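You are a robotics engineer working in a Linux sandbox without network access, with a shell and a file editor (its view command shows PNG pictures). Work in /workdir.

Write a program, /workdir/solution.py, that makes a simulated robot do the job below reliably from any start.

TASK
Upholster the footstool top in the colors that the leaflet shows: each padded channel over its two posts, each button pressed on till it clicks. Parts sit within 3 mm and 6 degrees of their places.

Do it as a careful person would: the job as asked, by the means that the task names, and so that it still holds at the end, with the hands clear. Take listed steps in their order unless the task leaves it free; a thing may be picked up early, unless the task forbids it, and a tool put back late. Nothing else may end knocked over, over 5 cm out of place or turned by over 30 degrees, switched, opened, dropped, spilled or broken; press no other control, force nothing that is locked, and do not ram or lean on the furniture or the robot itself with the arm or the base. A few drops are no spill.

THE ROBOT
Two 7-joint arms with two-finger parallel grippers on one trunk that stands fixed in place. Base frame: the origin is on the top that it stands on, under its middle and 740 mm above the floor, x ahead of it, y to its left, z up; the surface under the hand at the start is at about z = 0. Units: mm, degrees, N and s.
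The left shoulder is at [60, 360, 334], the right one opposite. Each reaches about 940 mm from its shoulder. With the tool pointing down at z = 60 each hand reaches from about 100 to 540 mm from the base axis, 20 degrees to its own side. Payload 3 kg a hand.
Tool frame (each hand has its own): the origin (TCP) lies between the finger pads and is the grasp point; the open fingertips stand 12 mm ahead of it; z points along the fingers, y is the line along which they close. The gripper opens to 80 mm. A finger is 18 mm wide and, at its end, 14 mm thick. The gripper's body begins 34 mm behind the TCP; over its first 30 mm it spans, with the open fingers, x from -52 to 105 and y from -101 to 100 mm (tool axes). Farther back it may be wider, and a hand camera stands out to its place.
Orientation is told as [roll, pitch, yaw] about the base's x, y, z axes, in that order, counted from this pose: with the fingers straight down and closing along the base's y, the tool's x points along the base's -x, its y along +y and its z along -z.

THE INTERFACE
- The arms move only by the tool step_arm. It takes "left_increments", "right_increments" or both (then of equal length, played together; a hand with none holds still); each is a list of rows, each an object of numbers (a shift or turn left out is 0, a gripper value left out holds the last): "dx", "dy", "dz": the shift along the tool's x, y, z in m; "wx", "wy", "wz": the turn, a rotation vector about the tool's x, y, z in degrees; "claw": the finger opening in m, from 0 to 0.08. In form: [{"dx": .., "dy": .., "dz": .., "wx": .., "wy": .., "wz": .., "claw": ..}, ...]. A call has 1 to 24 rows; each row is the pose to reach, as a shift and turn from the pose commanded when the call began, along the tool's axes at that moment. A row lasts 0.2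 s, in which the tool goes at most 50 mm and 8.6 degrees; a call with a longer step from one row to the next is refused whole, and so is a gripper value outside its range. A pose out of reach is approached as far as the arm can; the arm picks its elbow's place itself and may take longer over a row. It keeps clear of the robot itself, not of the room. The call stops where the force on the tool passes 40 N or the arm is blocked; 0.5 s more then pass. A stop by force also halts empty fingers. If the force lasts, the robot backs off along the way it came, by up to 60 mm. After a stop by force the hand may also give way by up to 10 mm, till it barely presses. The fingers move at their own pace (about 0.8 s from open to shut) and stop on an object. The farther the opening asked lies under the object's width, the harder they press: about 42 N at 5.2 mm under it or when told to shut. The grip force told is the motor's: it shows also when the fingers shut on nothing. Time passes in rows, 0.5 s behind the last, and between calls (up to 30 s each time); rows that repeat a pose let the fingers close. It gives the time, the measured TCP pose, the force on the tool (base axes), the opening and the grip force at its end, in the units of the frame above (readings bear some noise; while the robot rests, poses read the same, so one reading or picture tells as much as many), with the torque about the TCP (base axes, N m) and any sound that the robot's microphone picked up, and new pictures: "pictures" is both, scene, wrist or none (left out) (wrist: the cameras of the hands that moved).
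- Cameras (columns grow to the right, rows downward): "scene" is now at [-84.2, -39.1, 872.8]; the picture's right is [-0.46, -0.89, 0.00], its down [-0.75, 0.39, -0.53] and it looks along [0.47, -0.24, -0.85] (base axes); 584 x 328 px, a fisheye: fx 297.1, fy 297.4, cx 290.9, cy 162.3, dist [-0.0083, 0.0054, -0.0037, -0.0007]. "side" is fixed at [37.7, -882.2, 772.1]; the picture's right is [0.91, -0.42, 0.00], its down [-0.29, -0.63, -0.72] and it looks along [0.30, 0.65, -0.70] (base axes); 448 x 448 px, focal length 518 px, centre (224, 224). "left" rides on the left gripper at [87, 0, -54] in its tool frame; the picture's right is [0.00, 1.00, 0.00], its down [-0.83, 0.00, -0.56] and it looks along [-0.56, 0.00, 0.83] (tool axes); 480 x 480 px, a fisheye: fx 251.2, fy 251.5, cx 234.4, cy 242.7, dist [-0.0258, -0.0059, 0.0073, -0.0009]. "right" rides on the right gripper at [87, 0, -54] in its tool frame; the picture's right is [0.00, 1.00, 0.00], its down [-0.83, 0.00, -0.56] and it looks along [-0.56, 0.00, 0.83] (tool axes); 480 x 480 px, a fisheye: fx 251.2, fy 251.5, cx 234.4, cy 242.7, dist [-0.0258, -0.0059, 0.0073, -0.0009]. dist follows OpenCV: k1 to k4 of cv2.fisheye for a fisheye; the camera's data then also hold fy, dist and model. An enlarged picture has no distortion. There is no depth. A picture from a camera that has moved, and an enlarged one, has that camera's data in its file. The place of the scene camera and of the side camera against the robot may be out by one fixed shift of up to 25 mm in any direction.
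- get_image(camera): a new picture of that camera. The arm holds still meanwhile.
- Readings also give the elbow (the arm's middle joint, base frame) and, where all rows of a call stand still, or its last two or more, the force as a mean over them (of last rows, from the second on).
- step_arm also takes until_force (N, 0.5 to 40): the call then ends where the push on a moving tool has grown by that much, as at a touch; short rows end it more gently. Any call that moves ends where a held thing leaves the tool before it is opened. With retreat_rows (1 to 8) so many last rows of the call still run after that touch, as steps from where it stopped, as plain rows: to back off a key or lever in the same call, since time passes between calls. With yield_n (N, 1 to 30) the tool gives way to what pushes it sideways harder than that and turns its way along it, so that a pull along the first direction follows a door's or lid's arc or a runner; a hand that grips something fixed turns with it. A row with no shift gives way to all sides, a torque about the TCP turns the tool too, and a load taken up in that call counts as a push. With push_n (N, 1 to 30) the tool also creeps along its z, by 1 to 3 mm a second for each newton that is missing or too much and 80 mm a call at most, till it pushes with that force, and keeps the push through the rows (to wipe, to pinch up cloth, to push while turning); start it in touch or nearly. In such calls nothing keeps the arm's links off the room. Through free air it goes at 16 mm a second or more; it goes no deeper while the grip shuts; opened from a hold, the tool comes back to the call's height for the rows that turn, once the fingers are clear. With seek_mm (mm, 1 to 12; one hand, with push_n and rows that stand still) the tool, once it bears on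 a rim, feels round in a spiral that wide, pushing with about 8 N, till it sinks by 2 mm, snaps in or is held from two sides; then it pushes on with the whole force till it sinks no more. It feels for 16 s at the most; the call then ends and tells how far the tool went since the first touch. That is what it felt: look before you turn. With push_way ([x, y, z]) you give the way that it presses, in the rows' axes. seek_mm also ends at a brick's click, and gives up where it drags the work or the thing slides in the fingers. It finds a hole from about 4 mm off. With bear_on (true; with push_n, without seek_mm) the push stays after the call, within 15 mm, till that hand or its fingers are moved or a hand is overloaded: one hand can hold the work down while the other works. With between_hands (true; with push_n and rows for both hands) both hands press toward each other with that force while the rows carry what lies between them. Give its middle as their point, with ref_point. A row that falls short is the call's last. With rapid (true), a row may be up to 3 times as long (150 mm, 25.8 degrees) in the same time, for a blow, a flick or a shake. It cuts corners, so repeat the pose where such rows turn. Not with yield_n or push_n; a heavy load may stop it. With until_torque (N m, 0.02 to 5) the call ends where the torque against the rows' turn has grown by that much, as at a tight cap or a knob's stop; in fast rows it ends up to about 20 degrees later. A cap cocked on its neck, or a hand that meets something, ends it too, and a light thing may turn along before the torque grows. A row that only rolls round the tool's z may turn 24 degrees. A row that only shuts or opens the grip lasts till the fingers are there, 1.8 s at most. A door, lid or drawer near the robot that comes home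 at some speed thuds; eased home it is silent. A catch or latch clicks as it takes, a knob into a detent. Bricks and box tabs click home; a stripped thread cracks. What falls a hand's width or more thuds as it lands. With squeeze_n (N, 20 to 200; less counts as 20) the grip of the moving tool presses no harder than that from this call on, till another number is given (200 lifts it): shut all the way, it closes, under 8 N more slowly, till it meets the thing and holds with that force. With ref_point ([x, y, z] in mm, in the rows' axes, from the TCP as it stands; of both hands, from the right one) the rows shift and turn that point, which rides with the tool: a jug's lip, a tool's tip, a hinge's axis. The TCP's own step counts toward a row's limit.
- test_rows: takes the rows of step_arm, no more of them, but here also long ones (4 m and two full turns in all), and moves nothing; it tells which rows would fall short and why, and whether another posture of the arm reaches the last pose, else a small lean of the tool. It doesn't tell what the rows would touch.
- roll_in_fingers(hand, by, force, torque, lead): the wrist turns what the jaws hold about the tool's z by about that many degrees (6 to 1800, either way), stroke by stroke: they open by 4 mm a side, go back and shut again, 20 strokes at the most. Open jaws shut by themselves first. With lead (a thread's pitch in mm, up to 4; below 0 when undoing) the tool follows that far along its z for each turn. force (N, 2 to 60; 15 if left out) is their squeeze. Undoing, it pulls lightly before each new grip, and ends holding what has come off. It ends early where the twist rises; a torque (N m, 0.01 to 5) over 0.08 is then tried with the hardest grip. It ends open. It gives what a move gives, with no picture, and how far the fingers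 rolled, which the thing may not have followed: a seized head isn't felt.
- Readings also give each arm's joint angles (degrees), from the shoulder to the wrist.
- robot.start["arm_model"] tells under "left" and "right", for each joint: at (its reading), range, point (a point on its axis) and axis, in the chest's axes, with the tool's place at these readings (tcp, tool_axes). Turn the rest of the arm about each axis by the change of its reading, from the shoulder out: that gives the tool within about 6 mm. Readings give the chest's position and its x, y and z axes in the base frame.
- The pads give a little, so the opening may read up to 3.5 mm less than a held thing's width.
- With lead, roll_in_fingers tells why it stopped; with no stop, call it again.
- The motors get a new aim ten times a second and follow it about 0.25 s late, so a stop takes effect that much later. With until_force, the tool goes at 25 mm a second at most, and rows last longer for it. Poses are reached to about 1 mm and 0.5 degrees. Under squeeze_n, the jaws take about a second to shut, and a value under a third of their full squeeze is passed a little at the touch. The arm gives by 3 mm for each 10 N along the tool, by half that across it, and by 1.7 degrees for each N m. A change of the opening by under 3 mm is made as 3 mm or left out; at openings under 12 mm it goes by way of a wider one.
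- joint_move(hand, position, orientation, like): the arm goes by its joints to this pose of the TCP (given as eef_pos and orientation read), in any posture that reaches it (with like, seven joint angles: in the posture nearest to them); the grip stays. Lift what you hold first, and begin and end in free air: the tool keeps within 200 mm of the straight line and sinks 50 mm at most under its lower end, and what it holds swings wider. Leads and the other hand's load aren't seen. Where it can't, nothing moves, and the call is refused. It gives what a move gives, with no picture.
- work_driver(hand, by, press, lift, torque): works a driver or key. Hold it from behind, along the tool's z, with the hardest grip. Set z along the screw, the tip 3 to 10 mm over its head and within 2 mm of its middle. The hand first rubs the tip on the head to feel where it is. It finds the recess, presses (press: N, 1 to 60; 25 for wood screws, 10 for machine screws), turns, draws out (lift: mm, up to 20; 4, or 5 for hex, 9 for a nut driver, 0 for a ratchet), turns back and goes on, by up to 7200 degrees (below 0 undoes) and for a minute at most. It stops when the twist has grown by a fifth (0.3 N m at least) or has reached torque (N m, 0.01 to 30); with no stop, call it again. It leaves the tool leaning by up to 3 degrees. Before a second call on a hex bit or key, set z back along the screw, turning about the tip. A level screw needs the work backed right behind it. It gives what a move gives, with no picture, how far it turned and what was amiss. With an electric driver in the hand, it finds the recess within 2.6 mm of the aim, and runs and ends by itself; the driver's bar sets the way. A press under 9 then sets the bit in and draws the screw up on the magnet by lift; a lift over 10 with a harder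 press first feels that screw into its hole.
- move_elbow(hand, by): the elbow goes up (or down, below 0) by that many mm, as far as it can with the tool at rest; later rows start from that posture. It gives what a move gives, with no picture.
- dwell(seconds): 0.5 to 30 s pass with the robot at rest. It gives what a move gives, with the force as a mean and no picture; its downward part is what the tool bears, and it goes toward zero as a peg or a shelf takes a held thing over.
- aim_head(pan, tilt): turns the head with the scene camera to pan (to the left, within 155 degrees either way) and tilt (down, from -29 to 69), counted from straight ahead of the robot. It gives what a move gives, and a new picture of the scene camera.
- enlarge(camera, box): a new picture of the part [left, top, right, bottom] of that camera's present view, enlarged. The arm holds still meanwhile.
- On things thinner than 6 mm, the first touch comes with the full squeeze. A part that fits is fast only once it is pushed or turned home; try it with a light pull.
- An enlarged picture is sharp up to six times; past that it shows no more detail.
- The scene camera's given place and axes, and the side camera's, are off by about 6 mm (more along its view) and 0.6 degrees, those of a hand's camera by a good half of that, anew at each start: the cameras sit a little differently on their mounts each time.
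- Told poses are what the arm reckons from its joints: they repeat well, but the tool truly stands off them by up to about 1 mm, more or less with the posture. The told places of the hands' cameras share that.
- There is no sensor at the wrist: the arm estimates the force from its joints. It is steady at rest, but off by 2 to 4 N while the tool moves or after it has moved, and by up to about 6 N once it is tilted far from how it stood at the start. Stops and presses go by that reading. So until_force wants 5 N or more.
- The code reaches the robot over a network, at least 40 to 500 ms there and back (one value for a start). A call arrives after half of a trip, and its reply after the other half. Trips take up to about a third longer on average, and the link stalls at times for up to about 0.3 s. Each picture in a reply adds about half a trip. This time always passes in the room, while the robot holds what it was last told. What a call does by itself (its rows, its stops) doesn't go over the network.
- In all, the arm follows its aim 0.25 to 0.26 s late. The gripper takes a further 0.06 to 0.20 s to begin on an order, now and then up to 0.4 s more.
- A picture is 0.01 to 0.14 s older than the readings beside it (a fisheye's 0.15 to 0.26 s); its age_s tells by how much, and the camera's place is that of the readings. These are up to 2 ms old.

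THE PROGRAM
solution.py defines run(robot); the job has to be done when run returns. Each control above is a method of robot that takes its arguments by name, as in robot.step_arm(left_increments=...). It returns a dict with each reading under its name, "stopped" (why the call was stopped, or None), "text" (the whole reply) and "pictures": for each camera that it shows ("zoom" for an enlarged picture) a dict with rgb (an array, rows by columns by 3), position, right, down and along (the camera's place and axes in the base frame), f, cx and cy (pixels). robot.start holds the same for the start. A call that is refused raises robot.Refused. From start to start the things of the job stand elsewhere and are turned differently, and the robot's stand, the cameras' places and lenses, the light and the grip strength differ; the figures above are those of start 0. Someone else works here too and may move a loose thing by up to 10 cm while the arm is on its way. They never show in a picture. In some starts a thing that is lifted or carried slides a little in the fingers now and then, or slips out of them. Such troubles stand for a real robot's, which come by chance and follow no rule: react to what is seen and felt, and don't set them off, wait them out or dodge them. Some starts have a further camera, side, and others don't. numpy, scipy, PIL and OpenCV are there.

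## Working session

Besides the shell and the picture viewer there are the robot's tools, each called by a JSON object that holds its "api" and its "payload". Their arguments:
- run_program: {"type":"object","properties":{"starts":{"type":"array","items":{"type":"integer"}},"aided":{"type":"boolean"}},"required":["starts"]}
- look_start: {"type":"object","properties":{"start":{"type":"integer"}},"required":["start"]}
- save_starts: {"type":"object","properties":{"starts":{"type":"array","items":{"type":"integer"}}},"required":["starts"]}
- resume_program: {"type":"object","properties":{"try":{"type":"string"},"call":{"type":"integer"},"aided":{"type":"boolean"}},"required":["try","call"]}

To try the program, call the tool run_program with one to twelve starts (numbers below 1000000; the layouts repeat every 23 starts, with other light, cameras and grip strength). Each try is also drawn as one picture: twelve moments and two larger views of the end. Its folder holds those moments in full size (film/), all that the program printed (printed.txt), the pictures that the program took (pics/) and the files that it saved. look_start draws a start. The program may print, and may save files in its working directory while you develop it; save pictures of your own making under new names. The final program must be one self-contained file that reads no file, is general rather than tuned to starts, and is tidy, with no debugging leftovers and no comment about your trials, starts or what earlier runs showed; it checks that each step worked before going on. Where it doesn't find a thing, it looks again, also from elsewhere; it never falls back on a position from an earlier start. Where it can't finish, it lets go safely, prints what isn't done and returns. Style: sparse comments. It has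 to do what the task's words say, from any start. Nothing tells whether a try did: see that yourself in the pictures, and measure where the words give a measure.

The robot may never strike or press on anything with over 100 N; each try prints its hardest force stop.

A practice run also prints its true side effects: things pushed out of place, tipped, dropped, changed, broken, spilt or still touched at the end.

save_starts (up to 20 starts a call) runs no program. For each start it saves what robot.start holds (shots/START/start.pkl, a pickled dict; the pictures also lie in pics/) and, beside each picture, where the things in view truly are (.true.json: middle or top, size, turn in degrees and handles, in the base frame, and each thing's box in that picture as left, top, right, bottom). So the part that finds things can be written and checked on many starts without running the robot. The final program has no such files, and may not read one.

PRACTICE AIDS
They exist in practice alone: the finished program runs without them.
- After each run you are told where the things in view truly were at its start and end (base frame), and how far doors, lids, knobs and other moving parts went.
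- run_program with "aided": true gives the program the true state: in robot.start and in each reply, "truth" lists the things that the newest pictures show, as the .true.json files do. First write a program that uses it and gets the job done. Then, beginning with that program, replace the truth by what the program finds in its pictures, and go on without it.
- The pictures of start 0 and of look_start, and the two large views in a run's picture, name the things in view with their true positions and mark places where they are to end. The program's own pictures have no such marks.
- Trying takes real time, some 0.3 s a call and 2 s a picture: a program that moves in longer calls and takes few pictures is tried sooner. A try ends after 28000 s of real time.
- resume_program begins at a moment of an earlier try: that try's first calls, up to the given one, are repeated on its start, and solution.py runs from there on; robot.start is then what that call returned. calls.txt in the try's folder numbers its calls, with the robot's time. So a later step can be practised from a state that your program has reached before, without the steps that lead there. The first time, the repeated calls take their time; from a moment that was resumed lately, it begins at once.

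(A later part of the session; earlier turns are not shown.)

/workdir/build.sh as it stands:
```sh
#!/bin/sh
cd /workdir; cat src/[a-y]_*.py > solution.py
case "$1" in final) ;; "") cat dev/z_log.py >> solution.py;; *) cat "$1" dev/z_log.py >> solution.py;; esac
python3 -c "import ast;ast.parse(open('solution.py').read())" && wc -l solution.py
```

```bash
cd /workdir && ./build.sh final && diff solution_final_A.py solution.py; awk 'length>125' solution.py | wc -l; grep -n "truth\|open(\|pickle" solution.py | head
```

```text
2307 solution.py
489a490
>     slack: float = 0
493c494
<         return OPENING[self.kind] + 2 * abs(self.side)
---
>         return min(80, OPENING[self.kind] + 2 * abs(self.side) + self.slack)
557a559,562
> def overexposed(picture):
>     return (picture['rgb'].max(-1) > 250).mean() > .3
> 
> 
1632a1638
>         self.sighted = [arm for arm in self.arms if not overexposed(arm.picture)] or self.arms
1635,1637c1641,1644
<         view = self.rig.view(arm)
<         self.bench.note(view)
<         return view
---
>         if arm in self.sighted:
>             view = self.rig.view(arm)
>             self.bench.note(view)
>             return view
1644,1645c1651,1652
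<         views += [rig.view(arm) for arm in self.arms]
<         for arm, (position, yaw) in itertools.product(self.arms, self.OVERVIEWS):
---
>         views += [rig.view(arm) for arm in self.sighted]
>         for arm, (position, yaw) in itertools.product(self.sighted, self.OVERVIEWS):
1655,1657c1662,1668
<         for arm in self.arms:
<             views += self.calibrate(arm)
<         views += self.read_leaflet()
---
>         close = {}
>         for arm in 2 * self.sighted:
>             close[arm] = close.get(arm) or self.calibrate(arm)
>         if not any(close.values()):
>             raise Trouble('no camera makes out the posts')
>         self.sighted = [arm for arm in close if close[arm]]
>         views = sum(close.values(), [view for view in views if view.arm in self.sighted]) + self.read_leaflet()
1673c1684
<         """Finds how the hand's camera sits, from views of the posts at several heights and turns."""
---
>         """Finds how the hand's camera sits, from views of the posts at several heights and turns; gives those views."""
1689c1700
<         raise Trouble(f'the {arm.name} camera does not make out the posts')
---
>         return []
1693c1704
<         for height, arm in itertools.product((230, 300, 170), self.arms):
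---
>         for height, arm in itertools.product((230, 300, 170), self.sighted):
1710c1721
<             arm = next((arm for arm in self.arms[::-1] if self.visit(arm, poses)), None)
---
>             arm = next((arm for arm in self.sighted[::-1] if self.visit(arm, poses)), None)
1721c1732
<         for arm in self.arms:
---
>         for arm in self.sighted:
1729a1741,1747
>     def lookouts(self, spot):
>         """Poses of the tool over the spot, or as near to it as a camera gets."""
>         ray = min(((spot - arm.points[0]) * (1, 1, 0) for arm in self.sighted), key=np.linalg.norm)
>         centre = spot - unit(ray) * max(0, np.linalg.norm(ray) - 720)
>         return np.array([tool(centre + (*rng.normal(0, 130, 2), rng.uniform(180, 330)), rng.uniform(0, 360),
>                               rng.normal(0, 10)) for _ in range(150)])
> 
1738,1740c1756
<             poses = np.array([tool(spot + (*rng.normal(0, 130, 2), rng.uniform(180, 330)), rng.uniform(0, 360),
<                                    rng.normal(0, 10)) for _ in range(150)])
<             arm = self.vantage(spot, poses, lambda view: worth @ bench.chances(view, cells))
---
>             arm = self.vantage(spot, self.lookouts(spot), lambda view: worth @ bench.chances(view, cells))
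1755a1772,1786
>     def watch(self, part):
>         """Corrects the part's pose from above, for a hand that may have to take it unseen."""
>         bench, rim, spot = self.bench, apply(part.pose, SHAPE[part.kind][::9]), part.pose[:3, 3]
>         arm = self.vantage(spot, self.lookouts(spot), lambda view: view.faces(spot) * bench.chances(view, rim).min()
>                            / np.linalg.norm(view.eye - spot) ** 3)
>         if arm:
>             known, part.score = part.score, 0
>             self.look(arm)
>             if not part.score:
>                 part.score = known
>                 bench.lose(part)
>                 raise Trouble(f'the {part} is not where it was')
>             part.score = max(part.score, known)
>         return part
> 
1864c1895
<         for arm in self.arms:
---
>         for arm in self.sighted:
1878,1879c1909,1912
<             base, load = grip.penalty + .25 * is_parked(self.rig.angles(arm)), grip.load(swept=False)
<             spare = min(50, limit - base - (min(detour, grip.penalty + .1) if grip.places else detour))
---
>             blind, load = arm not in self.sighted, grip.load(swept=False)
>             grip = replace(grip, slack=12 * blind)
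>             base, places = grip.penalty + .25 * is_parked(self.rig.angles(arm)) + 8 * blind, grip.places and not blind
>             spare = min(50, limit - base - (min(detour, grip.penalty + .1) if places else detour))
1882c1915
<                 onward = grip.places and self.placing(arm, replace(grip, side=0), seat)
---
>                 onward = places and self.placing(arm, replace(grip, side=0), seat)
1895a1929,1930
>         if arm not in self.sighted:
>             return way
1931c1966,1967
<         self.check_load(arm, rig.view(arm), lifted=False)
---
>         if arm in self.sighted:
>             self.check_load(arm, rig.view(arm), lifted=False)
2074a2111,2112
>             if self.sighted != self.arms:
>                 parts = [self.watch(parts[0])]
0
```

{"api": "run_program", "payload": {"starts": [508,510,511,513,515]}}

```text
start 508: the program ran to its end; ended at 636 s after 398 calls; force stops 0; side effects: none; picture: runs/041_start508/film.png
truly, at the start (base frame, mm): footstool board middle [351.0, -77.0, 25.0], turned -43.0 degrees; padded channel middle [213.0, 54.0, 16.0], turned -40.0 degrees; padded channel middle [121.0, 132.0, 16.0], turned -72.0 degrees; padded channel middle [574.0, -283.0, 16.0], turned 152.0 degrees; padded channel middle [725.0, -368.0, 16.0], turned 118.0 degrees; covered button middle [273.0, -193.0, 7.0], turned 137.0 degrees; covered button middle [237.0, 275.0, 7.0], turned -144.0 degrees; covered button middle [266.0, 334.0, 7.0], turned -68.0 degrees; covered button middle [50.0, 208.0, 7.0], turned -175.0 degrees; covered button middle [202.0, -229.0, 7.0], turned 167.0 degrees; covered button middle [449.0, -426.0, 7.0], turned -17.0 degrees; covered button middle [532.0, -163.0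, 7.0], turned 150.0 degrees; covered button middle [679.0, -76.0, 7.0], turned 65.0 degrees; leaflet middle [498.0, 100.0, 133.0], turned -44.0 degrees; wiring chart middle [680.0, 256.0, 195.0], turned 135.0 degrees
truly, at the end (base frame, mm): footstool board middle [352.0, -77.0, 25.0], turned -43.0 degrees; padded channel middle [288.0, -18.0, 30.0], turned -43.0 degrees; padded channel middle [329.0, -57.0, 30.0], turned -43.0 degrees; padded channel middle [372.0, -96.0, 30.0], turned 136.0 degrees; padded channel middle [413.0, -133.0, 30.0], turned 137.0 degrees; covered button middle [260.0, -50.0, 50.0], turned 139.0 degrees; covered button middle [317.0, 12.0, 50.0], turned -168.0 degrees; covered button middle [358.0, -27.0, 50.0], turned -107.0 degrees; covered button middle [301.0, -88.0, 50.0], turned -70.0 degrees; covered button middle [343.0, -127.0, 50.0], turned -176.0 degrees; covered button middle [400.0, -65.0, 50.0], turned 31.0 degrees; covered button middle [384.0, -165.0, 50.0], turned 153.0 degrees; covered button middle [441.0, -103.0, 50.0], turned 137.0 degrees
The footstool top is upholstered.

start 510: the program ran to its end; ended at 779 s after 450 calls; force stops 0; side effects: none; picture: runs/041_start510/film.png
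truly, at the start (base frame, mm): footstool board middle [344.0, -81.0, 25.0], turned -45.0 degrees; padded channel middle [234.0, 75.0, 16.0], turned -53.0 degrees; padded channel middle [257.0, 257.0, 16.0], turned -51.0 degrees; padded channel middle [442.0, -526.0, 16.0], turned 144.0 degrees; padded channel middle [168.0, -243.0, 16.0], turned 20.0 degrees; covered button middle [192.0, 309.0, 7.0], turned -118.0 degrees; covered button middle [75.0, 147.0, 7.0], turned -111.0 degrees; covered button middle [98.0, -113.0, 7.0], turned 141.0 degrees; covered button middle [68.0, 72.0, 7.0], turned 52.0 degrees; covered button middle [601.0, -444.0, 7.0], turned -107.0 degrees; covered button middle [501.0, -187.0, 7.0], turned 90.0 degrees; covered button middle [309.0, -334.0, 7.0], turned -180.0 degrees; covered button middle [397.0, -252.0, 7.0], turned -47.0 degrees; leaflet middle [532.0, 77.0, 133.0], turned -44.0 degrees; wiring chart middle [680.0, 256.0, 195.0], turned 135.0 degrees
truly, at the end (base frame, mm): footstool board middle [344.0, -83.0, 25.0], turned -45.0 degrees; padded channel middle [283.0, -22.0, 30.0], turned -45.0 degrees; padded channel middle [323.0, -63.0, 30.0], turned -45.0 degrees; padded channel middle [363.0, -103.0, 30.0], turned 135.0 degrees; padded channel middle [403.0, -143.0, 30.0], turned 135.0 degrees; covered button middle [254.0, -52.0, 50.0], turned 5.0 degrees; covered button middle [313.0, 7.0, 50.0], turned 177.0 degrees; covered button middle [353.0, -33.0, 50.0], turned -166.0 degrees; covered button middle [294.0, -92.0, 50.0], turned 79.0 degrees; covered button middle [393.0, -73.0, 50.0], turned -56.0 degrees; covered button middle [334.0, -132.0, 50.0], turned 82.0 degrees; covered button middle [433.0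, -113.0, 50.0], turned -111.0 degrees; covered button middle [374.0, -172.0, 50.0], turned -36.0 degrees
The footstool top is upholstered.

start 511: the program ran to its end; ended at 625 s after 444 calls; force stops 0; side effects: none; picture: runs/041_start511/film.png
truly, at the start (base frame, mm): footstool board middle [336.0, -151.0, 25.0], turned -90.0 degrees; padded channel middle [520.0, 241.0, 16.0], turned 153.0 degrees; padded channel middle [265.0, 66.0, 16.0], turned -117.0 degrees; padded channel middle [281.0, -551.0, 16.0], turned -117.0 degrees; padded channel middle [358.0, -338.0, 16.0], turned -83.0 degrees; covered button middle [357.0, 186.0, 7.0], turned -146.0 degrees; covered button middle [416.0, 268.0, 7.0], turned -63.0 degrees; covered button middle [135.0, 263.0, 7.0], turned 32.0 degrees; covered button middle [181.0, -163.0, 7.0], turned 17.0 degrees; covered button middle [567.0, -474.0, 7.0], turned 88.0 degrees; covered button middle [478.0, -437.0, 7.0], turned -31.0 degrees; covered button middle [275.0, -416.0, 7.0], turned 10.0 degrees; covered button middle [44.0, -239.0, 7.0], turned 91.0 degrees; leaflet middle [576.0, -136.0, 133.0], turned -90.0 degrees; wiring chart middle [811.0, -150.0, 195.0], turned 90.0 degrees
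truly, at the end (base frame, mm): footstool board middle [336.0, -150.0, 25.0], turned -90.0 degrees; padded channel middle [334.0, -64.0, 30.0], turned 90.0 degrees; padded channel middle [335.0, -121.0, 30.0], turned -90.0 degrees; padded channel middle [336.0, -178.0, 30.0], turned -90.0 degrees; padded channel middle [336.0, -234.0, 30.0], turned -90.0 degrees; covered button middle [377.0, -65.0, 50.0], turned -166.0 degrees; covered button middle [293.0, -65.0, 50.0], turned -89.0 degrees; covered button middle [377.0, -121.0, 50.0], turned 119.0 degrees; covered button middle [293.0, -121.0, 50.0], turned 28.0 degrees; covered button middle [377.0, -178.0, 50.0], turned 133.0 degrees; covered button middle [293.0, -178.0, 50.0], turned 143.0 degrees; covered button middle [293.0, -234.0, 50.0], turned -15.0 degrees; covered button middle [377.0, -234.0, 50.0], turned 39.0 degrees
the orange button slipped out of the fingers
the grey button is not where it was
The footstool top is upholstered.

start 513: the program ran to its end; ended at 881 s after 529 calls; force stops 0; side effects: none; picture: runs/041_start513/film.png
truly, at the start (base frame, mm): footstool board middle [361.0, -72.0, 25.0], turned -45.0 degrees; padded channel middle [214.0, 53.0, 16.0], turned -37.0 degrees; padded channel middle [106.0, 107.0, 16.0], turned -50.0 degrees; padded channel middle [496.0, -339.0, 16.0], turned -30.0 degrees; padded channel middle [500.0, -193.0, 16.0], turned -42.0 degrees; covered button middle [110.0, -53.0, 7.0], turned -17.0 degrees; covered button middle [110.0, -172.0, 7.0], turned -95.0 degrees; covered button middle [208.0, 247.0, 7.0], turned -63.0 degrees; covered button middle [-59.0, 54.0, 7.0], turned 129.0 degrees; covered button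 middle [254.0, -271.0, 7.0], turned 68.0 degrees; covered button middle [334.0, -261.0, 7.0], turned 108.0 degrees; covered button middle [580.0, -221.0, 7.0], turned 3.0 degrees; covered button middle [612.0, -403.0, 7.0], turned 109.0 degrees; leaflet middle [484.0, 128.0, 133.0], turned -46.0 degrees; wiring chart middle [680.0, 256.0, 195.0], turned 135.0 degrees
truly, at the end (base frame, mm): footstool board middle [361.0, -71.0, 25.0], turned -45.0 degrees; padded channel middle [301.0, -10.0, 30.0], turned -45.0 degrees; padded channel middle [340.0, -50.0, 30.0], turned -45.0 degrees; padded channel middle [381.0, -91.0, 30.0], turned -45.0 degrees; padded channel middle [420.0, -131.0, 30.0], turned -45.0 degrees; covered button middle [271.0, -41.0, 50.0], turned -21.0 degrees; covered button middle [330.0, 18.0, 50.0], turned -62.0 degrees; covered button middle [311.0, -81.0, 50.0], turned -137.0 degrees; covered button middle [370.0, -22.0, 50.0], turned -146.0 degrees; covered button middle [350.0, -121.0, 50.0], turned 82.0 degrees; covered button middle [410.0, -62.0, 50.0], turned 123.0 degrees; covered button middle [390.0, -161.0, 50.0], turned -10.0 degrees; covered button middle [450.0, -102.0, 50.0], turned 140.0 degrees
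the teal channel slipped out of the fingers
the orange button does not go on
The footstool top is upholstered.

start 515: the program ran to its end; ended at 556 s after 403 calls; force stops 0; side effects: none; picture: runs/041_start515/film.png
truly, at the start (base frame, mm): footstool board middle [345.0, -153.0, 25.0], turned -94.0 degrees; padded channel middle [306.0, 61.0, 16.0], turned -81.0 degrees; padded channel middle [530.0, 156.0, 16.0], turned -85.0 degrees; padded channel middle [258.0, -454.0, 16.0], turned -110.0 degrees; padded channel middle [339.0, -344.0, 16.0], turned -95.0 degrees; covered button middle [185.0, 187.0, 7.0], turned 34.0 degrees; covered button middle [392.0, 147.0, 7.0], turned -135.0 degrees; covered button middle [402.0, 243.0, 7.0], turned 52.0 degrees; covered button middle [120.0, -113.0, 7.0], turned 141.0 degrees; covered button middle [606.0, -433.0, 7.0], turned 93.0 degrees; covered button middle [366.0, -601.0, 7.0], turned -38.0 degrees; covered button middle [389.0, -458.0, 7.0], turned -107.0 degrees; covered button middle [542.0, -499.0, 7.0], turned -121.0 degrees; leaflet middle [571.0, -164.0, 133.0], turned -90.0 degrees; wiring chart middle [811.0, -150.0, 195.0], turned 90.0 degrees
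truly, at the end (base frame, mm): footstool board middle [345.0, -153.0, 25.0], turned -94.0 degrees; padded channel middle [351.0, -67.0, 30.0], turned -94.0 degrees; padded channel middle [346.0, -123.0, 30.0], turned -94.0 degrees; padded channel middle [342.0, -180.0, 30.0], turned 86.0 degrees; padded channel middle [339.0, -236.0, 30.0], turned -94.0 degrees; covered button middle [392.0, -70.0, 50.0], turned -5.0 degrees; covered button middle [308.0, -64.0, 50.0], turned -142.0 degrees; covered button middle [304.0, -121.0, 50.0], turned 38.0 degrees; covered button middle [388.0, -127.0, 50.0], turned -175.0 degrees; covered button middle [384.0, -183.0, 50.0], turned 128.0 degrees; covered button middle [300.0, -177.0, 50.0], turned 39.0 degrees; covered button middle [380.0, -240.0, 50.0], turned -72.0 degrees; covered button middle [296.0, -233.0, 50.0], turned -4.0 degrees
The footstool top is upholstered.
```

{"api": "run_program", "payload": {"starts": [519,522,523,524,525]}}

```text
start 519: the program ran to its end; ended at 475 s after 229 calls; force stops 0; side effects: none; picture: runs/042_start519/film.png
truly, at the start (base frame, mm): footstool board middle [325.0, -80.0, 25.0], turned -47.0 degrees; padded channel middle [198.0, 47.0, 16.0], turned -46.0 degrees; padded channel middle [151.0, 111.0, 16.0], turned -43.0 degrees; padded channel middle [481.0, -359.0, 16.0], turned -33.0 degrees; padded channel middle [455.0, -219.0, 16.0], turned -49.0 degrees; covered button middle [314.0, 336.0, 7.0], turned -8.0 degrees; covered button middle [39.0, 133.0, 7.0], turned -114.0 degrees; covered button middle [62.0, 202.0, 7.0], turned -69.0 degrees; covered button middle [134.0, -211.0, 7.0], turned -167.0 degrees; covered button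 middle [600.0, -372.0, 7.0], turned 175.0 degrees; covered button middle [621.0, -76.0, 7.0], turned -144.0 degrees; covered button middle [585.0, -193.0, 7.0], turned -93.0 degrees; covered button middle [235.0, -248.0, 7.0], turned -51.0 degrees; leaflet middle [458.0, 119.0, 133.0], turned -50.0 degrees; wiring chart middle [680.0, 256.0, 195.0], turned 135.0 degrees
truly, at the end (base frame, mm): footstool board middle [326.0, -79.0, 25.0], turned -47.0 degrees; padded channel middle [227.0, 57.0, 16.0], turned -45.0 degrees; padded channel middle [306.0, -58.0, 30.0], turned -47.0 degrees; padded channel middle [344.0, -99.0, 30.0], turned -47.0 degrees; padded channel middle [382.0, -141.0, 30.0], turned -46.0 degrees; covered button middle [314.0, 336.0, 7.0], turned -8.0 degrees; covered button middle [39.0, 133.0, 7.0], turned -114.0 degrees; covered button middle [62.0, 202.0, 7.0], turned -69.0 degrees; covered button middle [134.0, -211.0, 7.0], turned -167.0 degrees; covered button middle [600.0, -372.0, 7.0], turned 175.0 degrees; covered button middle [621.0, -76.0, 7.0], turned -144.0 degrees; covered button middle [585.0, -193.0, 7.0], turned -93.0 degrees; covered button middle [235.0, -248.0, 7.0], turned -51.0 degrees
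the teal channel is not where it was
no hand gets at the teal channel
no hand gets at the teal channel
no hand gets at the teal channel
no hand gets at the teal channel
no hand gets at the teal channel
no hand gets at the teal channel
no hand gets at the teal channel
no hand gets at the teal channel
no hand gets at the teal channel
no hand gets at the teal channel
no hand gets at the teal channel
no hand gets at the teal channel
no hand gets at the teal channel
no hand gets at the teal channel
no hand gets at the teal channel
no hand gets at the teal channel
no hand gets at the teal channel
Not done: channel 1, button 1, button 2, button 3, button 4, button 5, button 6, button 7, button 8

start 522: the program ran to its end; ended at 634 s after 379 calls; force stops 1, the hardest at 40 N; side effects: none; picture: runs/042_start522/film.png
truly, at the start (base frame, mm): footstool board middle [323.0, -116.0, 25.0], turned -45.0 degrees; padded channel middle [215.0, 50.0, 16.0], turned -52.0 degrees; padded channel middle [116.0, 132.0, 16.0], turned -59.0 degrees; padded channel middle [570.0, -275.0, 16.0], turned -54.0 degrees; padded channel middle [445.0, -278.0, 16.0], turned -48.0 degrees; covered button middle [97.0, -28.0, 7.0], turned 160.0 degrees; covered button middle [266.0, 208.0, 7.0], turned -77.0 degrees; covered button middle [223.0, 247.0, 7.0], turned 180.0 degrees; covered button middle [215.0, -217.0, 7.0], turned -171.0 degrees; covered button middle [264.0, -414.0, 7.0], turned 111.0 degrees; covered button middle [611.0, -375.0, 7.0], turned 13.0 degrees; covered button middle [584.0, -432.0, 7.0], turned -36.0 degrees; covered button middle [431.0, -497.0, 7.0], turned -30.0 degrees; leaflet middle [584.0, 12.0, 133.0], turned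 -42.0 degrees; wiring chart middle [680.0, 256.0, 195.0], turned 135.0 degrees
truly, at the end (base frame, mm): footstool board middle [322.0, -117.0, 25.0], turned -45.0 degrees; padded channel middle [262.0, -57.0, 30.0], turned -45.0 degrees; padded channel middle [300.0, -97.0, 30.0], turned -46.0 degrees; padded channel middle [341.0, -137.0, 30.0], turned -45.0 degrees; padded channel middle [381.0, -177.0, 30.0], turned -46.0 degrees; covered button middle [232.0, -86.0, 50.0], turned 149.0 degrees; covered button middle [292.0, -27.0, 50.0], turned -93.0 degrees; covered button middle [272.0, -126.0, 50.0], turned 18.0 degrees; covered button middle [331.0, -67.0, 50.0], turned -151.0 degrees; covered button middle [371.0, -108.0, 50.0], turned -47.0 degrees; covered button middle [311.0, -166.0, 50.0], turned 41.0 degrees; covered button middle [351.0, -207.0, 50.0], turned 14.0 degrees; covered button middle [411.0, -148.0, 50.0], turned 21.0 degrees
The footstool top is upholstered.

start 523: the program ran to its end; ended at 702 s after 455 calls; force stops 0; side effects: none; picture: runs/042_start523/film.png
truly, at the start (base frame, mm): footstool board middle [325.0, -100.0, 25.0], turned -132.0 degrees; padded channel middle [166.0, 7.0, 16.0], turned 124.0 degrees; padded channel middle [124.0, 111.0, 16.0], turned -45.0 degrees; padded channel middle [559.0, -280.0, 16.0], turned -52.0 degrees; padded channel middle [470.0, -176.0, 16.0], turned -40.0 degrees; covered button middle [-8.0, 81.0, 7.0], turned -118.0 degrees; covered button middle [205.0, 225.0, 7.0], turned 13.0 degrees; covered button middle [97.0, 200.0, 7.0], turned -154.0 degrees; covered button middle [222.0, 337.0, 7.0], turned -14.0 degrees; covered button middle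 [297.0, -407.0, 7.0], turned -149.0 degrees; covered button middle [625.0, -414.0, 7.0], turned -168.0 degrees; covered button middle [441.0, -352.0, 7.0], turned -106.0 degrees; covered button middle [656.0, -154.0, 7.0], turned 26.0 degrees; leaflet middle [504.0, 93.0, 133.0], turned -43.0 degrees; wiring chart middle [680.0, 256.0, 195.0], turned 135.0 degrees
truly, at the end (base frame, mm): footstool board middle [325.0, -100.0, 25.0], turned -132.0 degrees; padded channel middle [383.0, -36.0, 30.0], turned 48.0 degrees; padded channel middle [345.0, -79.0, 30.0], turned -133.0 degrees; padded channel middle [307.0, -121.0, 30.0], turned 47.0 degrees; padded channel middle [268.0, -162.0, 30.0], turned -132.0 degrees; covered button middle [351.0, -8.0, 50.0], turned -135.0 degrees; covered button middle [413.0, -65.0, 50.0], turned -70.0 degrees; covered button middle [375.0, -107.0, 50.0], turned 141.0 degrees; covered button middle [313.0, -50.0, 50.0], turned -66.0 degrees; covered button middle [337.0, -148.0, 50.0], turned -83.0 degrees; covered button middle [275.0, -92.0, 50.0], turned -115.0 degrees; covered button middle [237.0, -134.0, 50.0], turned -163.0 degrees; covered button middle [300.0, -190.0, 50.0], turned 0.0 degrees
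the posts do not show in the cream channel
the cream button is not where it was
The footstool top is upholstered.

start 524: the program ran to its end; ended at 772 s after 540 calls; force stops 2, the hardest at 47 N; side effects: none; picture: runs/042_start524/film.png
truly, at the start (base frame, mm): footstool board middle [344.0, -81.0, 25.0], turned -45.0 degrees; padded channel middle [210.0, 51.0, 16.0], turned -39.0 degrees; padded channel middle [-40.0, 151.0, 16.0], turned 108.0 degrees; padded channel middle [226.0, -335.0, 16.0], turned 82.0 degrees; padded channel middle [450.0, -225.0, 16.0], turned -43.0 degrees; covered button middle [225.0, 235.0, 7.0], turned -59.0 degrees; covered button middle [170.0, -189.0, 7.0], turned -151.0 degrees; covered button middle [125.0, 108.0, 7.0], turned -128.0 degrees; covered button middle [313.0, 227.0, 7.0], turned -180.0 degrees; covered button middle [700.0, -174.0, 7.0], turned 71.0 degrees; covered button middle [562.0, -269.0, 7.0], turned 174.0 degrees; covered button middle [633.0, -311.0, 7.0], turned -62.0 degrees; covered button middle [441.0, -362.0, 7.0], turned 138.0 degrees; leaflet middle [514.0, 66.0, 133.0], turned -43.0 degrees; wiring chart middle [680.0, 256.0, 195.0], turned 135.0 degrees
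truly, at the end (base frame, mm): footstool board middle [303.0, -108.0, 25.0], turned -45.0 degrees; padded channel middle [242.0, -47.0, 30.0], turned 135.0 degrees; padded channel middle [282.0, -88.0, 30.0], turned 135.0 degrees; padded channel middle [321.0, -128.0, 30.0], turned 135.0 degrees; padded channel middle [362.0, -168.0, 30.0], turned -45.0 degrees; covered button middle [272.0, -18.0, 50.0], turned -77.0 degrees; covered button middle [212.0, -77.0, 50.0], turned -146.0 degrees; covered button middle [312.0, -58.0, 50.0], turned -177.0 degrees; covered button middle [252.0, -117.0, 50.0], turned 74.0 degrees; covered button middle [352.0, -98.0, 50.0], turned 98.0 degrees; covered button middle [292.0, -157.0, 50.0], turned -110.0 degrees; covered button middle [332.0, -197.0, 50.0], turned -26.0 degrees; covered button middle [391.0, -138.0, 50.0], turned 171.0 degrees
the posts are not where they were
the grey channel slipped out of the fingers
The footstool top is upholstered.

start 525: the program ran to its end; ended at 768 s after 470 calls; force stops 1, the hardest at 40 N; side effects: none; picture: runs/042_start525/film.png
truly, at the start (base frame, mm): footstool board middle [267.0, -93.0, 25.0], turned 140.0 degrees; padded channel middle [-76.0, 145.0, 16.0], turned -63.0 degrees; padded channel middle [131.0, 79.0, 16.0], turned -47.0 degrees; padded channel middle [496.0, -350.0, 16.0], turned -51.0 degrees; padded channel middle [478.0, -212.0, 16.0], turned 136.0 degrees; covered button middle [325.0, 62.0, 7.0], turned 165.0 degrees; covered button middle [210.0, 296.0, 7.0], turned 116.0 degrees; covered button middle [212.0, 202.0, 7.0], turned -45.0 degrees; covered button middle [132.0, 167.0, 7.0], turned -27.0 degrees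; covered button middle [453.0, -488.0, 7.0], turned 133.0 degrees; covered button middle [756.0, -236.0, 7.0], turned 139.0 degrees; covered button middle [574.0, -250.0, 7.0], turned -24.0 degrees; covered button middle [645.0, -380.0, 7.0], turned -32.0 degrees; leaflet middle [492.0, 93.0, 133.0], turned -44.0 degrees; wiring chart middle [680.0, 256.0, 195.0], turned 135.0 degrees
truly, at the end (base frame, mm): footstool board middle [268.0, -159.0, 25.0], turned 139.0 degrees; padded channel middle [334.0, -215.0, 30.0], turned -41.0 degrees; padded channel middle [291.0, -177.0, 30.0], turned -41.0 degrees; padded channel middle [248.0, -140.0, 30.0], turned -41.0 degrees; padded channel middle [205.0, -104.0, 30.0], turned 140.0 degrees; covered button middle [361.0, -182.0, 50.0], turned 154.0 degrees; covered button middle [306.0, -246.0, 50.0], turned 137.0 degrees; covered button middle [263.0, -209.0, 50.0], turned 48.0 degrees; covered button middle [318.0, -145.0, 50.0], turned -58.0 degrees; covered button middle [276.0, -108.0, 50.0], turned -149.0 degrees; covered button middle [221.0, -172.0, 50.0], turned -23.0 degrees; covered button middle [233.0, -71.0, 50.0], turned 38.0 degrees; covered button middle [178.0, -135.0, 50.0], turned -88.0 degrees
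the grey channel slipped out of the fingers
The footstool top is upholstered.
```

View /workdir/runs/042_start519/film.png

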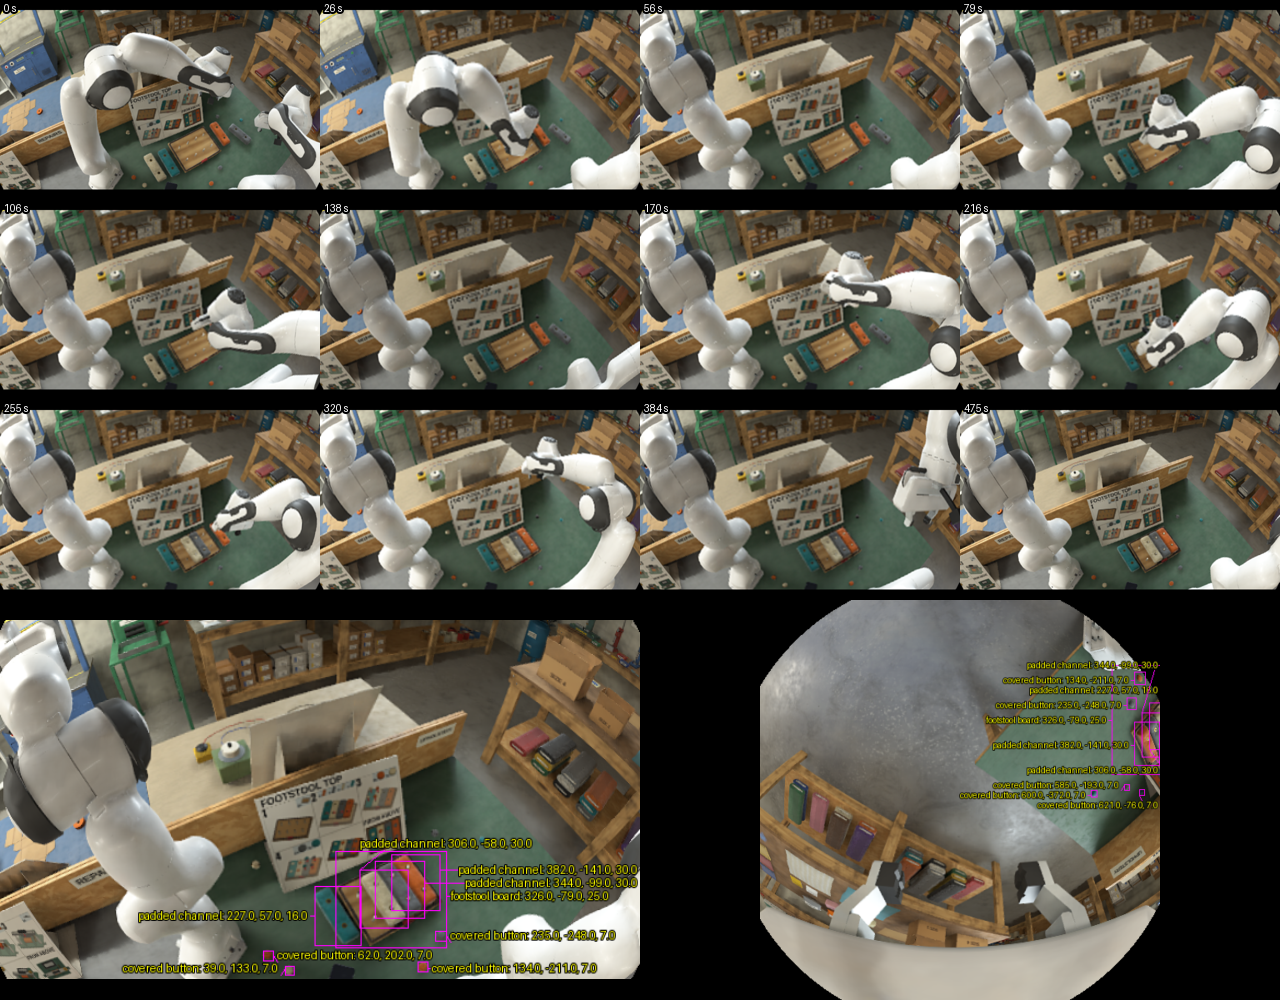

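```bash
cd /workdir; cp solution.py solution_final_B.py; rm -rf src_bak6; cp -r src src_bak6; sed -n 1,196p src/a_space.py; sed -n 1,60p src/a_core.py
```

```text
@dataclass
class Way:
    """By the joints to the gate, then in straight legs by way of near to the goal."""
    cost: float
    q: np.ndarray
    gate: np.ndarray
    near: np.ndarray
    goal: np.ndarray
    spot: np.ndarray = None


class Space:
    """What one arm has to keep clear of; fingers and load may touch the work."""
    ASIDE = np.array([(0, 0, 15), (0, 0, 30), (0, 0, 50), (0, 0, 75)] + [
        (r * math.cos(a), r * math.sin(a), z) for r, z in ((25, 55), (50, 50), (50, 90), (90, 50), (140, 50))
        for a in np.arange(8) * math.tau / 8])

    def __init__(self, arm, blocks, other_balls, opening, load, work=()):
        self.arm, self.other, self.work = arm, other_balls, len(work)
        self.blocks = [*work, *blocks, *MAST, *FEET[::-1]]
        self.riding, self.empty = arm.riding(opening, load), arm.riding(opening)

    def slacks(self, centres, radii, hand, margins):
        """Room to spare beyond each of the margins; the hand's balls begin at that number."""
        fingers = hand + len(HAND_BALLS)
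        gaps, floor = distances(self.blocks, centres) - radii[:, None], centres[..., 2] - radii
        body = np.minimum(gaps.min(-1), floor)[..., :fingers].min(-1)
        tips = gaps[..., fingers:, self.work:].min((-1, -2))
        gaps[..., hand:hand + len(CAMERA_BALLS), :] += 8
        other = ball_gaps(centres, radii, *self.other).min((-1, -2)) - 4
        robot = np.minimum(gaps[..., :fingers, -4:].min((-1, -2)), other)
        return np.stack([body, tips, robot, floor.min(-1)], -1) - margins

    def hand(self, poses, margins, loaded=True):
        riding = self.riding if loaded else self.empty
        return self.slacks(carried(poses, riding), riding[:, 3], 0, margins)

    def whole(self, q, margins, loaded=True):
        centres, radii = self.arm.balls(q, self.riding if loaded else self.empty)
        elbow, wrist, hand = np.searchsorted(self.arm.link, (2, 5, 6))
        slacks = self.slacks(centres[:, elbow:], radii[elbow:], hand - elbow, margins)
        for first, until, extra in ((wrist - 4, elbow + 1, 19), (hand, wrist - 4, 25)):
            own = ball_gaps(centres[:, first:], radii[first:], centres[:, :until], radii[:until]).min((1, 2))
            slacks[:, 2] = np.minimum(slacks[:, 2], own + extra - margins[2])
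        return slacks

    def free(self, q):
        return self.whole(q, TRANSIT).min(-1)

    def solutions(self, goals, count, now):
        """Postures for the goals, some of them found from the present one; with the goal number of each."""
        index = np.repeat(np.arange(len(goals)), count)
        seeds = self.arm.seeds(goals, count)
        seeds[count - 1::count] = now
        q, good = self.arm.solve(seeds, goals[index])
        return q[good], index[good]

    def effort(self, q, now):
        return self.arm.strain(q) + .06 * np.linalg.norm(q - now, axis=1)

    def postures(self, goals, now, count=8):
        """Clear postures in free air for any of the goals, the best first; with their goal numbers."""
        q, index = self.solutions(np.array(goals), count, now) if len(goals) else (np.zeros((0, 7)), np.zeros(0))
        if len(q):
            order = np.argsort(self.effort(q, now))
            order = order[self.free(q[order]) > 1]
            q, index = q[order], index[order]
        return q, index

    @staticmethod
    def tightness(slacks):
        tight, very = (np.maximum(0, 1 - slacks[..., :3] / room) for room in ((25, 5, 10), (5, 1, 2)))
        return np.where(slacks.min(-1) < 0, np.inf, tight ** 2 @ (2.5, 1.5, 2.5) + very @ (3, 0, 2))

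    def gate(self, q, near):
        """From the posture q by a straight leg towards free air: the cost, the angles and the pose there."""
        def rate(on_leg, at_end, aside):
            return (self.tightness(on_leg.min(1)) / 3 + np.maximum(0, 2 - at_end).sum(-1) / 12
                    + np.linalg.norm(aside - (0, 0, 50), axis=1) / 200 + 99 * (at_end[:, 2] < -1))

        legs = np.tile(near, (len(self.ASIDE), 4, 1, 1))
        legs[..., :3, 3] += self.ASIDE[:, None] * np.array([.1, .3, .6, 1])[:, None]
        rough = rate(self.hand(legs, CLOSE), self.hand(legs[:, -1], TRANSIT), self.ASIDE)
        chosen = np.r_[0, 1, np.argsort(rough)[:8]]
        angles, good = self.arm.solve(np.tile(q, (4 * len(chosen), 1)), legs[chosen].reshape(-1, 4, 4), 14)
        cost = rate(self.whole(angles, CLOSE).reshape(-1, 4, 4), self.whole(angles[3::4], TRANSIT), self.ASIDE[chosen])
        cost[~good.reshape(-1, 4).all(1)] = np.inf
        return cost.min(), angles[3::4][cost.argmin()], legs[chosen[cost.argmin()], -1]

    def squeeze(self, goals):
        """The cost of the hand's tightness on its last stretch to each of the goals."""
        return np.concatenate([self.tightness(np.min([self.hand(backed(some, d), CLOSE, False) for d in (0, 25)], 0))
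                               for some in np.array_split(goals, 1 + len(goals) // 200)])

    def way(self, goals, now, limit, stretch):
        """The best way to any of the goals that costs less than the limit, or None."""
        best, cost = None, self.squeeze(goals)
        goals, cost = goals[cost < limit], cost[cost < limit]
        q, index = self.solutions(goals, int(np.clip(240 / len(goals), 5, 30)), now) if len(goals) else ((), ())
        if not len(q):
            return None
        cost = np.maximum(cost[index], self.tightness(self.whole(q, CLOSE, False) + 1)) + self.effort(q, now)
        order = np.argsort(cost)
        for i in order[np.sort(np.unique(index[order], return_index=True)[1])][:8]:
            if cost[i] < limit:
                near = backed(goals[index[i]], stretch)
                near[2, 3] = max(near[2, 3], goals[index[i], 2, 3] + .6 * stretch)
                extra, angles, gate = self.gate(q[i], near)
                if cost[i] + extra < limit:
                    best, limit = Way(cost[i] + extra, angles, gate, near, goals[index[i]]), cost[i] + extra - .1
        return best

    def route(self, start, end, ease=0):
        """Joint angles to pass through from start to end, by two random trees that grow together; or None.

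        The margins are less by ease.
        """
        arm, ends = self.arm, np.array([start, end])
        at_ends, spots = self.whole(ends, TRANSIT), arm.forward(ends)[:, :3, 3]

        def allowed(a, b, count):
            """Checks so many postures on each line; the margins shrink near an end that is itself tight."""
            q = np.linspace(a, b, count + 1, axis=1)[:, 1:].reshape(-1, 7)
            away = np.maximum(0, np.linalg.norm(arm.forward(q)[:, None, :3, 3] - spots, axis=-1) - 30)
            near_ends = (at_ends - 1.5 + away[..., None] * (.05, .1, .03, .5)).min(1)
            least = np.minimum((2 - ease, 2 - ease, 2 - ease / 4, 2), near_ends)
            return (self.whole(q, TRANSIT) >= least).all(1).reshape(-1, count)

        def clear(a, b):
            return all(allowed([a], [b], 2 + int(np.abs(b - a).max() / step)).all() for step in (.2, .02))

        def shortened(path):
            for _ in range(2):
                rest, path = [q for a, b in zip(path, path[1:]) for q in ((a + b) / 2, b)], path[:1]
                while rest:
                    k = next((k for k in range(len(rest) - 1, 0, -1) if clear(path[-1], rest[k])), 0)
                    path, rest = path + [rest[k]], rest[k + 1:]
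                path.reverse()
            return path[1:]

        def around(q, scale):
            """Random postures with the tool shifted, rather upward, and turned a little."""
            noise = scale * rng.standard_normal((len(q), 13))
            goals = arm.forward(q) @ motions(noise[:, :6] * (300, 300, 300, 60, 60, 60))
            goals[:, 2:3, 3] += 200 * scale
            return arm.solve(q + noise[:, 6:], goals, 4)[0]

        def loosened(q):
            """Ever longer paths that lead from the posture up and into more room."""
            paths = [[q]]
            while len(paths) < 40 and self.free(q[None])[0] < 20:
                tries = around(np.tile(q, (80, 1)), rng.choice((.015, .04), (80, 1)))
                room = .1 * arm.forward(tries)[:, 2, 3] - 6 * np.log(np.exp(-self.whole(tries, TRANSIT) / 6).sum(1))
                best = tries[np.argsort(-room)[:6]]
                q = next(iter(best[allowed(np.tile(q, (6, 1)), best, 5).all(1)]), q)
                paths.append(paths[-1] + [q])
            return paths

        if clear(start, end):
            return [end]
        trees = loosened(start), loosened(end)
        for turn in range(240):
            paths, others = trees[turn % 2], trees[1 - turn % 2]
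            nodes, far = np.array([p[-1] for p in paths]), np.array([p[-1] for p in others])
            picked = nodes[(len(nodes) * rng.random(14) ** .5).astype(int)]
            scale = rng.choice((.05, .15, .4), (14, 1))
            aims = picked + scale * rng.standard_normal((14, 7))
            aims[:8] = around(picked[:8], scale[:8])
            aims[-2:] = far[rng.integers(len(far))], np.r_[picked[-1, 0], PARKED[0, 1:]]
            nearest = np.linalg.norm(aims[:, None] - nodes, axis=-1).argmin(1)
            steps = np.clip(aims, arm.low, arm.high) - nodes[nearest]
            steps /= np.maximum(1, np.abs(steps).max(1, keepdims=True) / .35)
            share = allowed(nodes[nearest], nodes[nearest] + steps, 12).cumprod(1).mean(1)
            grown = [paths[k] + [nodes[k] + step * (s if s == 1 else .7 * s)]
                     for k, step, s in zip(nearest, steps, share) if s > .3]
            paths += grown
            if grown:
                new = np.array([p[-1] for p in grown])
                partner = np.linalg.norm(new[:, None] - far, axis=-1).argmin(1)
                for path, k, hopeful in zip(grown, partner, allowed(new, far[partner], 7).all(1)):
                    if hopeful and clear(path[-1], far[k]):
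                        return shortened((path + others[k][::-1])[::-1 if turn % 2 else 1])
        return None


def is_direct(arm, a, b):
    """Whether the tool stays near a straight line while the joints go from a to b."""
    spots = arm.forward(np.linspace(a, b, 9))[:, :3, 3]
    bulge = np.linalg.norm(spots - np.linspace(spots[0], spots[-1], 9), axis=1).max()
    sag = min(spots[0, 2], spots[-1, 2]) - spots[:, 2].min()
    return bulge < 110 and sag < 25 and np.abs(b - a).max() < 2.4


@dataclass(frozen=True)
"""Upholsters the footstool top: four padded channels, then eight buttons, in the leaflet's colours."""
import itertools
import math
import re
from contextlib import suppress
from dataclasses import dataclass, replace
from functools import cache, cached_property, lru_cache

import cv2
import numpy as np
from scipy.optimize import least_squares, linear_sum_assignment
from scipy.spatial import KDTree
from scipy.spatial.transform import Rotation

# Lengths in mm. The board's x runs across the channels; its tag is on the -y side.
SLOTS = 56.5 * np.array([-1.5, -.5, .5, 1.5])
EYELETS = np.array([-42.1, 42.1])
TIP_Z = 50.
POSTS = np.array([(x, y, TIP_Z) for x in SLOTS for y in EYELETS])
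SEAT_Z = {'channel': 14., 'button': 43.}
SIZE = {'channel': np.array([54., 170., 32.]), 'button': np.array([26., 26., 14.])}
EYELET_CENTRES = np.array([(0, y, 29.1) for y in EYELETS])
FINGERTIP = 12.
OPENING = {'channel': 62., 'button': 34.}
TURNS = {'channel': (0, 180), 'button': range(0, 360, 6)}
# Steps, across and along the jaws, by which a part is felt onto its posts.
FEELS = np.array([(0, 0), (0, 1.8), (0, -1.8), (1.2, 0), (-1.2, 0), (0, 3.4), (0, -3.4)])
LEAFLET_WIDTH, LEAFLET_SLOPE, LEAFLET_LEAN = 420., 300., 30.
PANEL, PANEL_SCALE = (133.7, 69.3, 0), .484

# Link number, centre (from the right shoulder, all joints at zero), radius.
LINK_BALLS = np.array([
    (0, 0, 0, -180, 60), (0, 0, 0, -130, 62), (0, 0, -25, -75, 62), (0, 0, -30, 0, 62), (0, 0, -75, 0, 60),
    (1, 0, 30, 0, 62), (1, 0, 75, 0, 60), (1, 0, 25, 70, 60), (1, 0, 0, 125, 60), (1, 0, 0, 175, 60),
    (2, 0, 0, 220, 60), (2, 35, 25, 265, 58), (2, 82, 20, 316, 58), (2, 82, 60, 316, 58),
    (3, 82, -20, 316, 58), (3, 82, -60, 316, 58), (3, 35, -25, 370, 56), (3, 0, 0, 415, 60),
    (4, 0, 0, 475, 60), (4, 0, 45, 520, 50), (4, 0, 80, 565, 36), (4, 0, 88, 605, 36), (4, 0, 90, 645, 40),
    (4, 0, 75, 700, 58), (4, 0, 45, 700, 58),
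    (5, 0, 0, 700, 54), (5, -45, 0, 690, 54), (5, -88, 0, 660, 52), (5, -88, 0, 710, 50)], float)
# Centre in the right hand's tool frame, radius. The camera and its stalk come first.
CAMERA_BALLS = [(91, 0, -61, 16), (66, 0, -82, 12), (45, 0, -92, 12)] + [
    (x, y, z, 8) for x in (85, 98) for y in (-8, 8) for z in (-52, -70)]
HAND_BALLS = np.array(
    CAMERA_BALLS + [(0, 0, -125, 46), (0, 0, -160, 46), (0, -62, -127, 28)]
    + [(-45, y, z, 8) for y in (-8, 8) for z in (-52, -61, -70, -79)]
    + [(0, y, -56, 23) for y in np.linspace(-78, 78, 9)]
    + [(0, y, -78, 31) for y in np.linspace(-70, 70, 7)]
    + [(x, y, -46, 12) for x in (-9, 9) for y in (-89, 89)], float)
FINGER_BALLS = np.array([(-3, 7, 5, 7), (3, 7, 5, 7), (0, 7, -5, 8), (0, 13, -16, 11), (0, 18, -28, 12)], float)
PARKED = np.radians([(azimuth, -12, 0, 100, 0, 88, -60) for azimuth in (-70, -125, -25, -158)])

# Least clearance of the body, of the fingers, from the robot itself and above the table.
TRANSIT, CLOSE = np.array([11, 9, 40, 58]), np.array([0, 0, 38, 1.7])

rng = np.random.default_rng(0)


class Trouble(Exception):
    """A step did not work; it may be tried again."""
```

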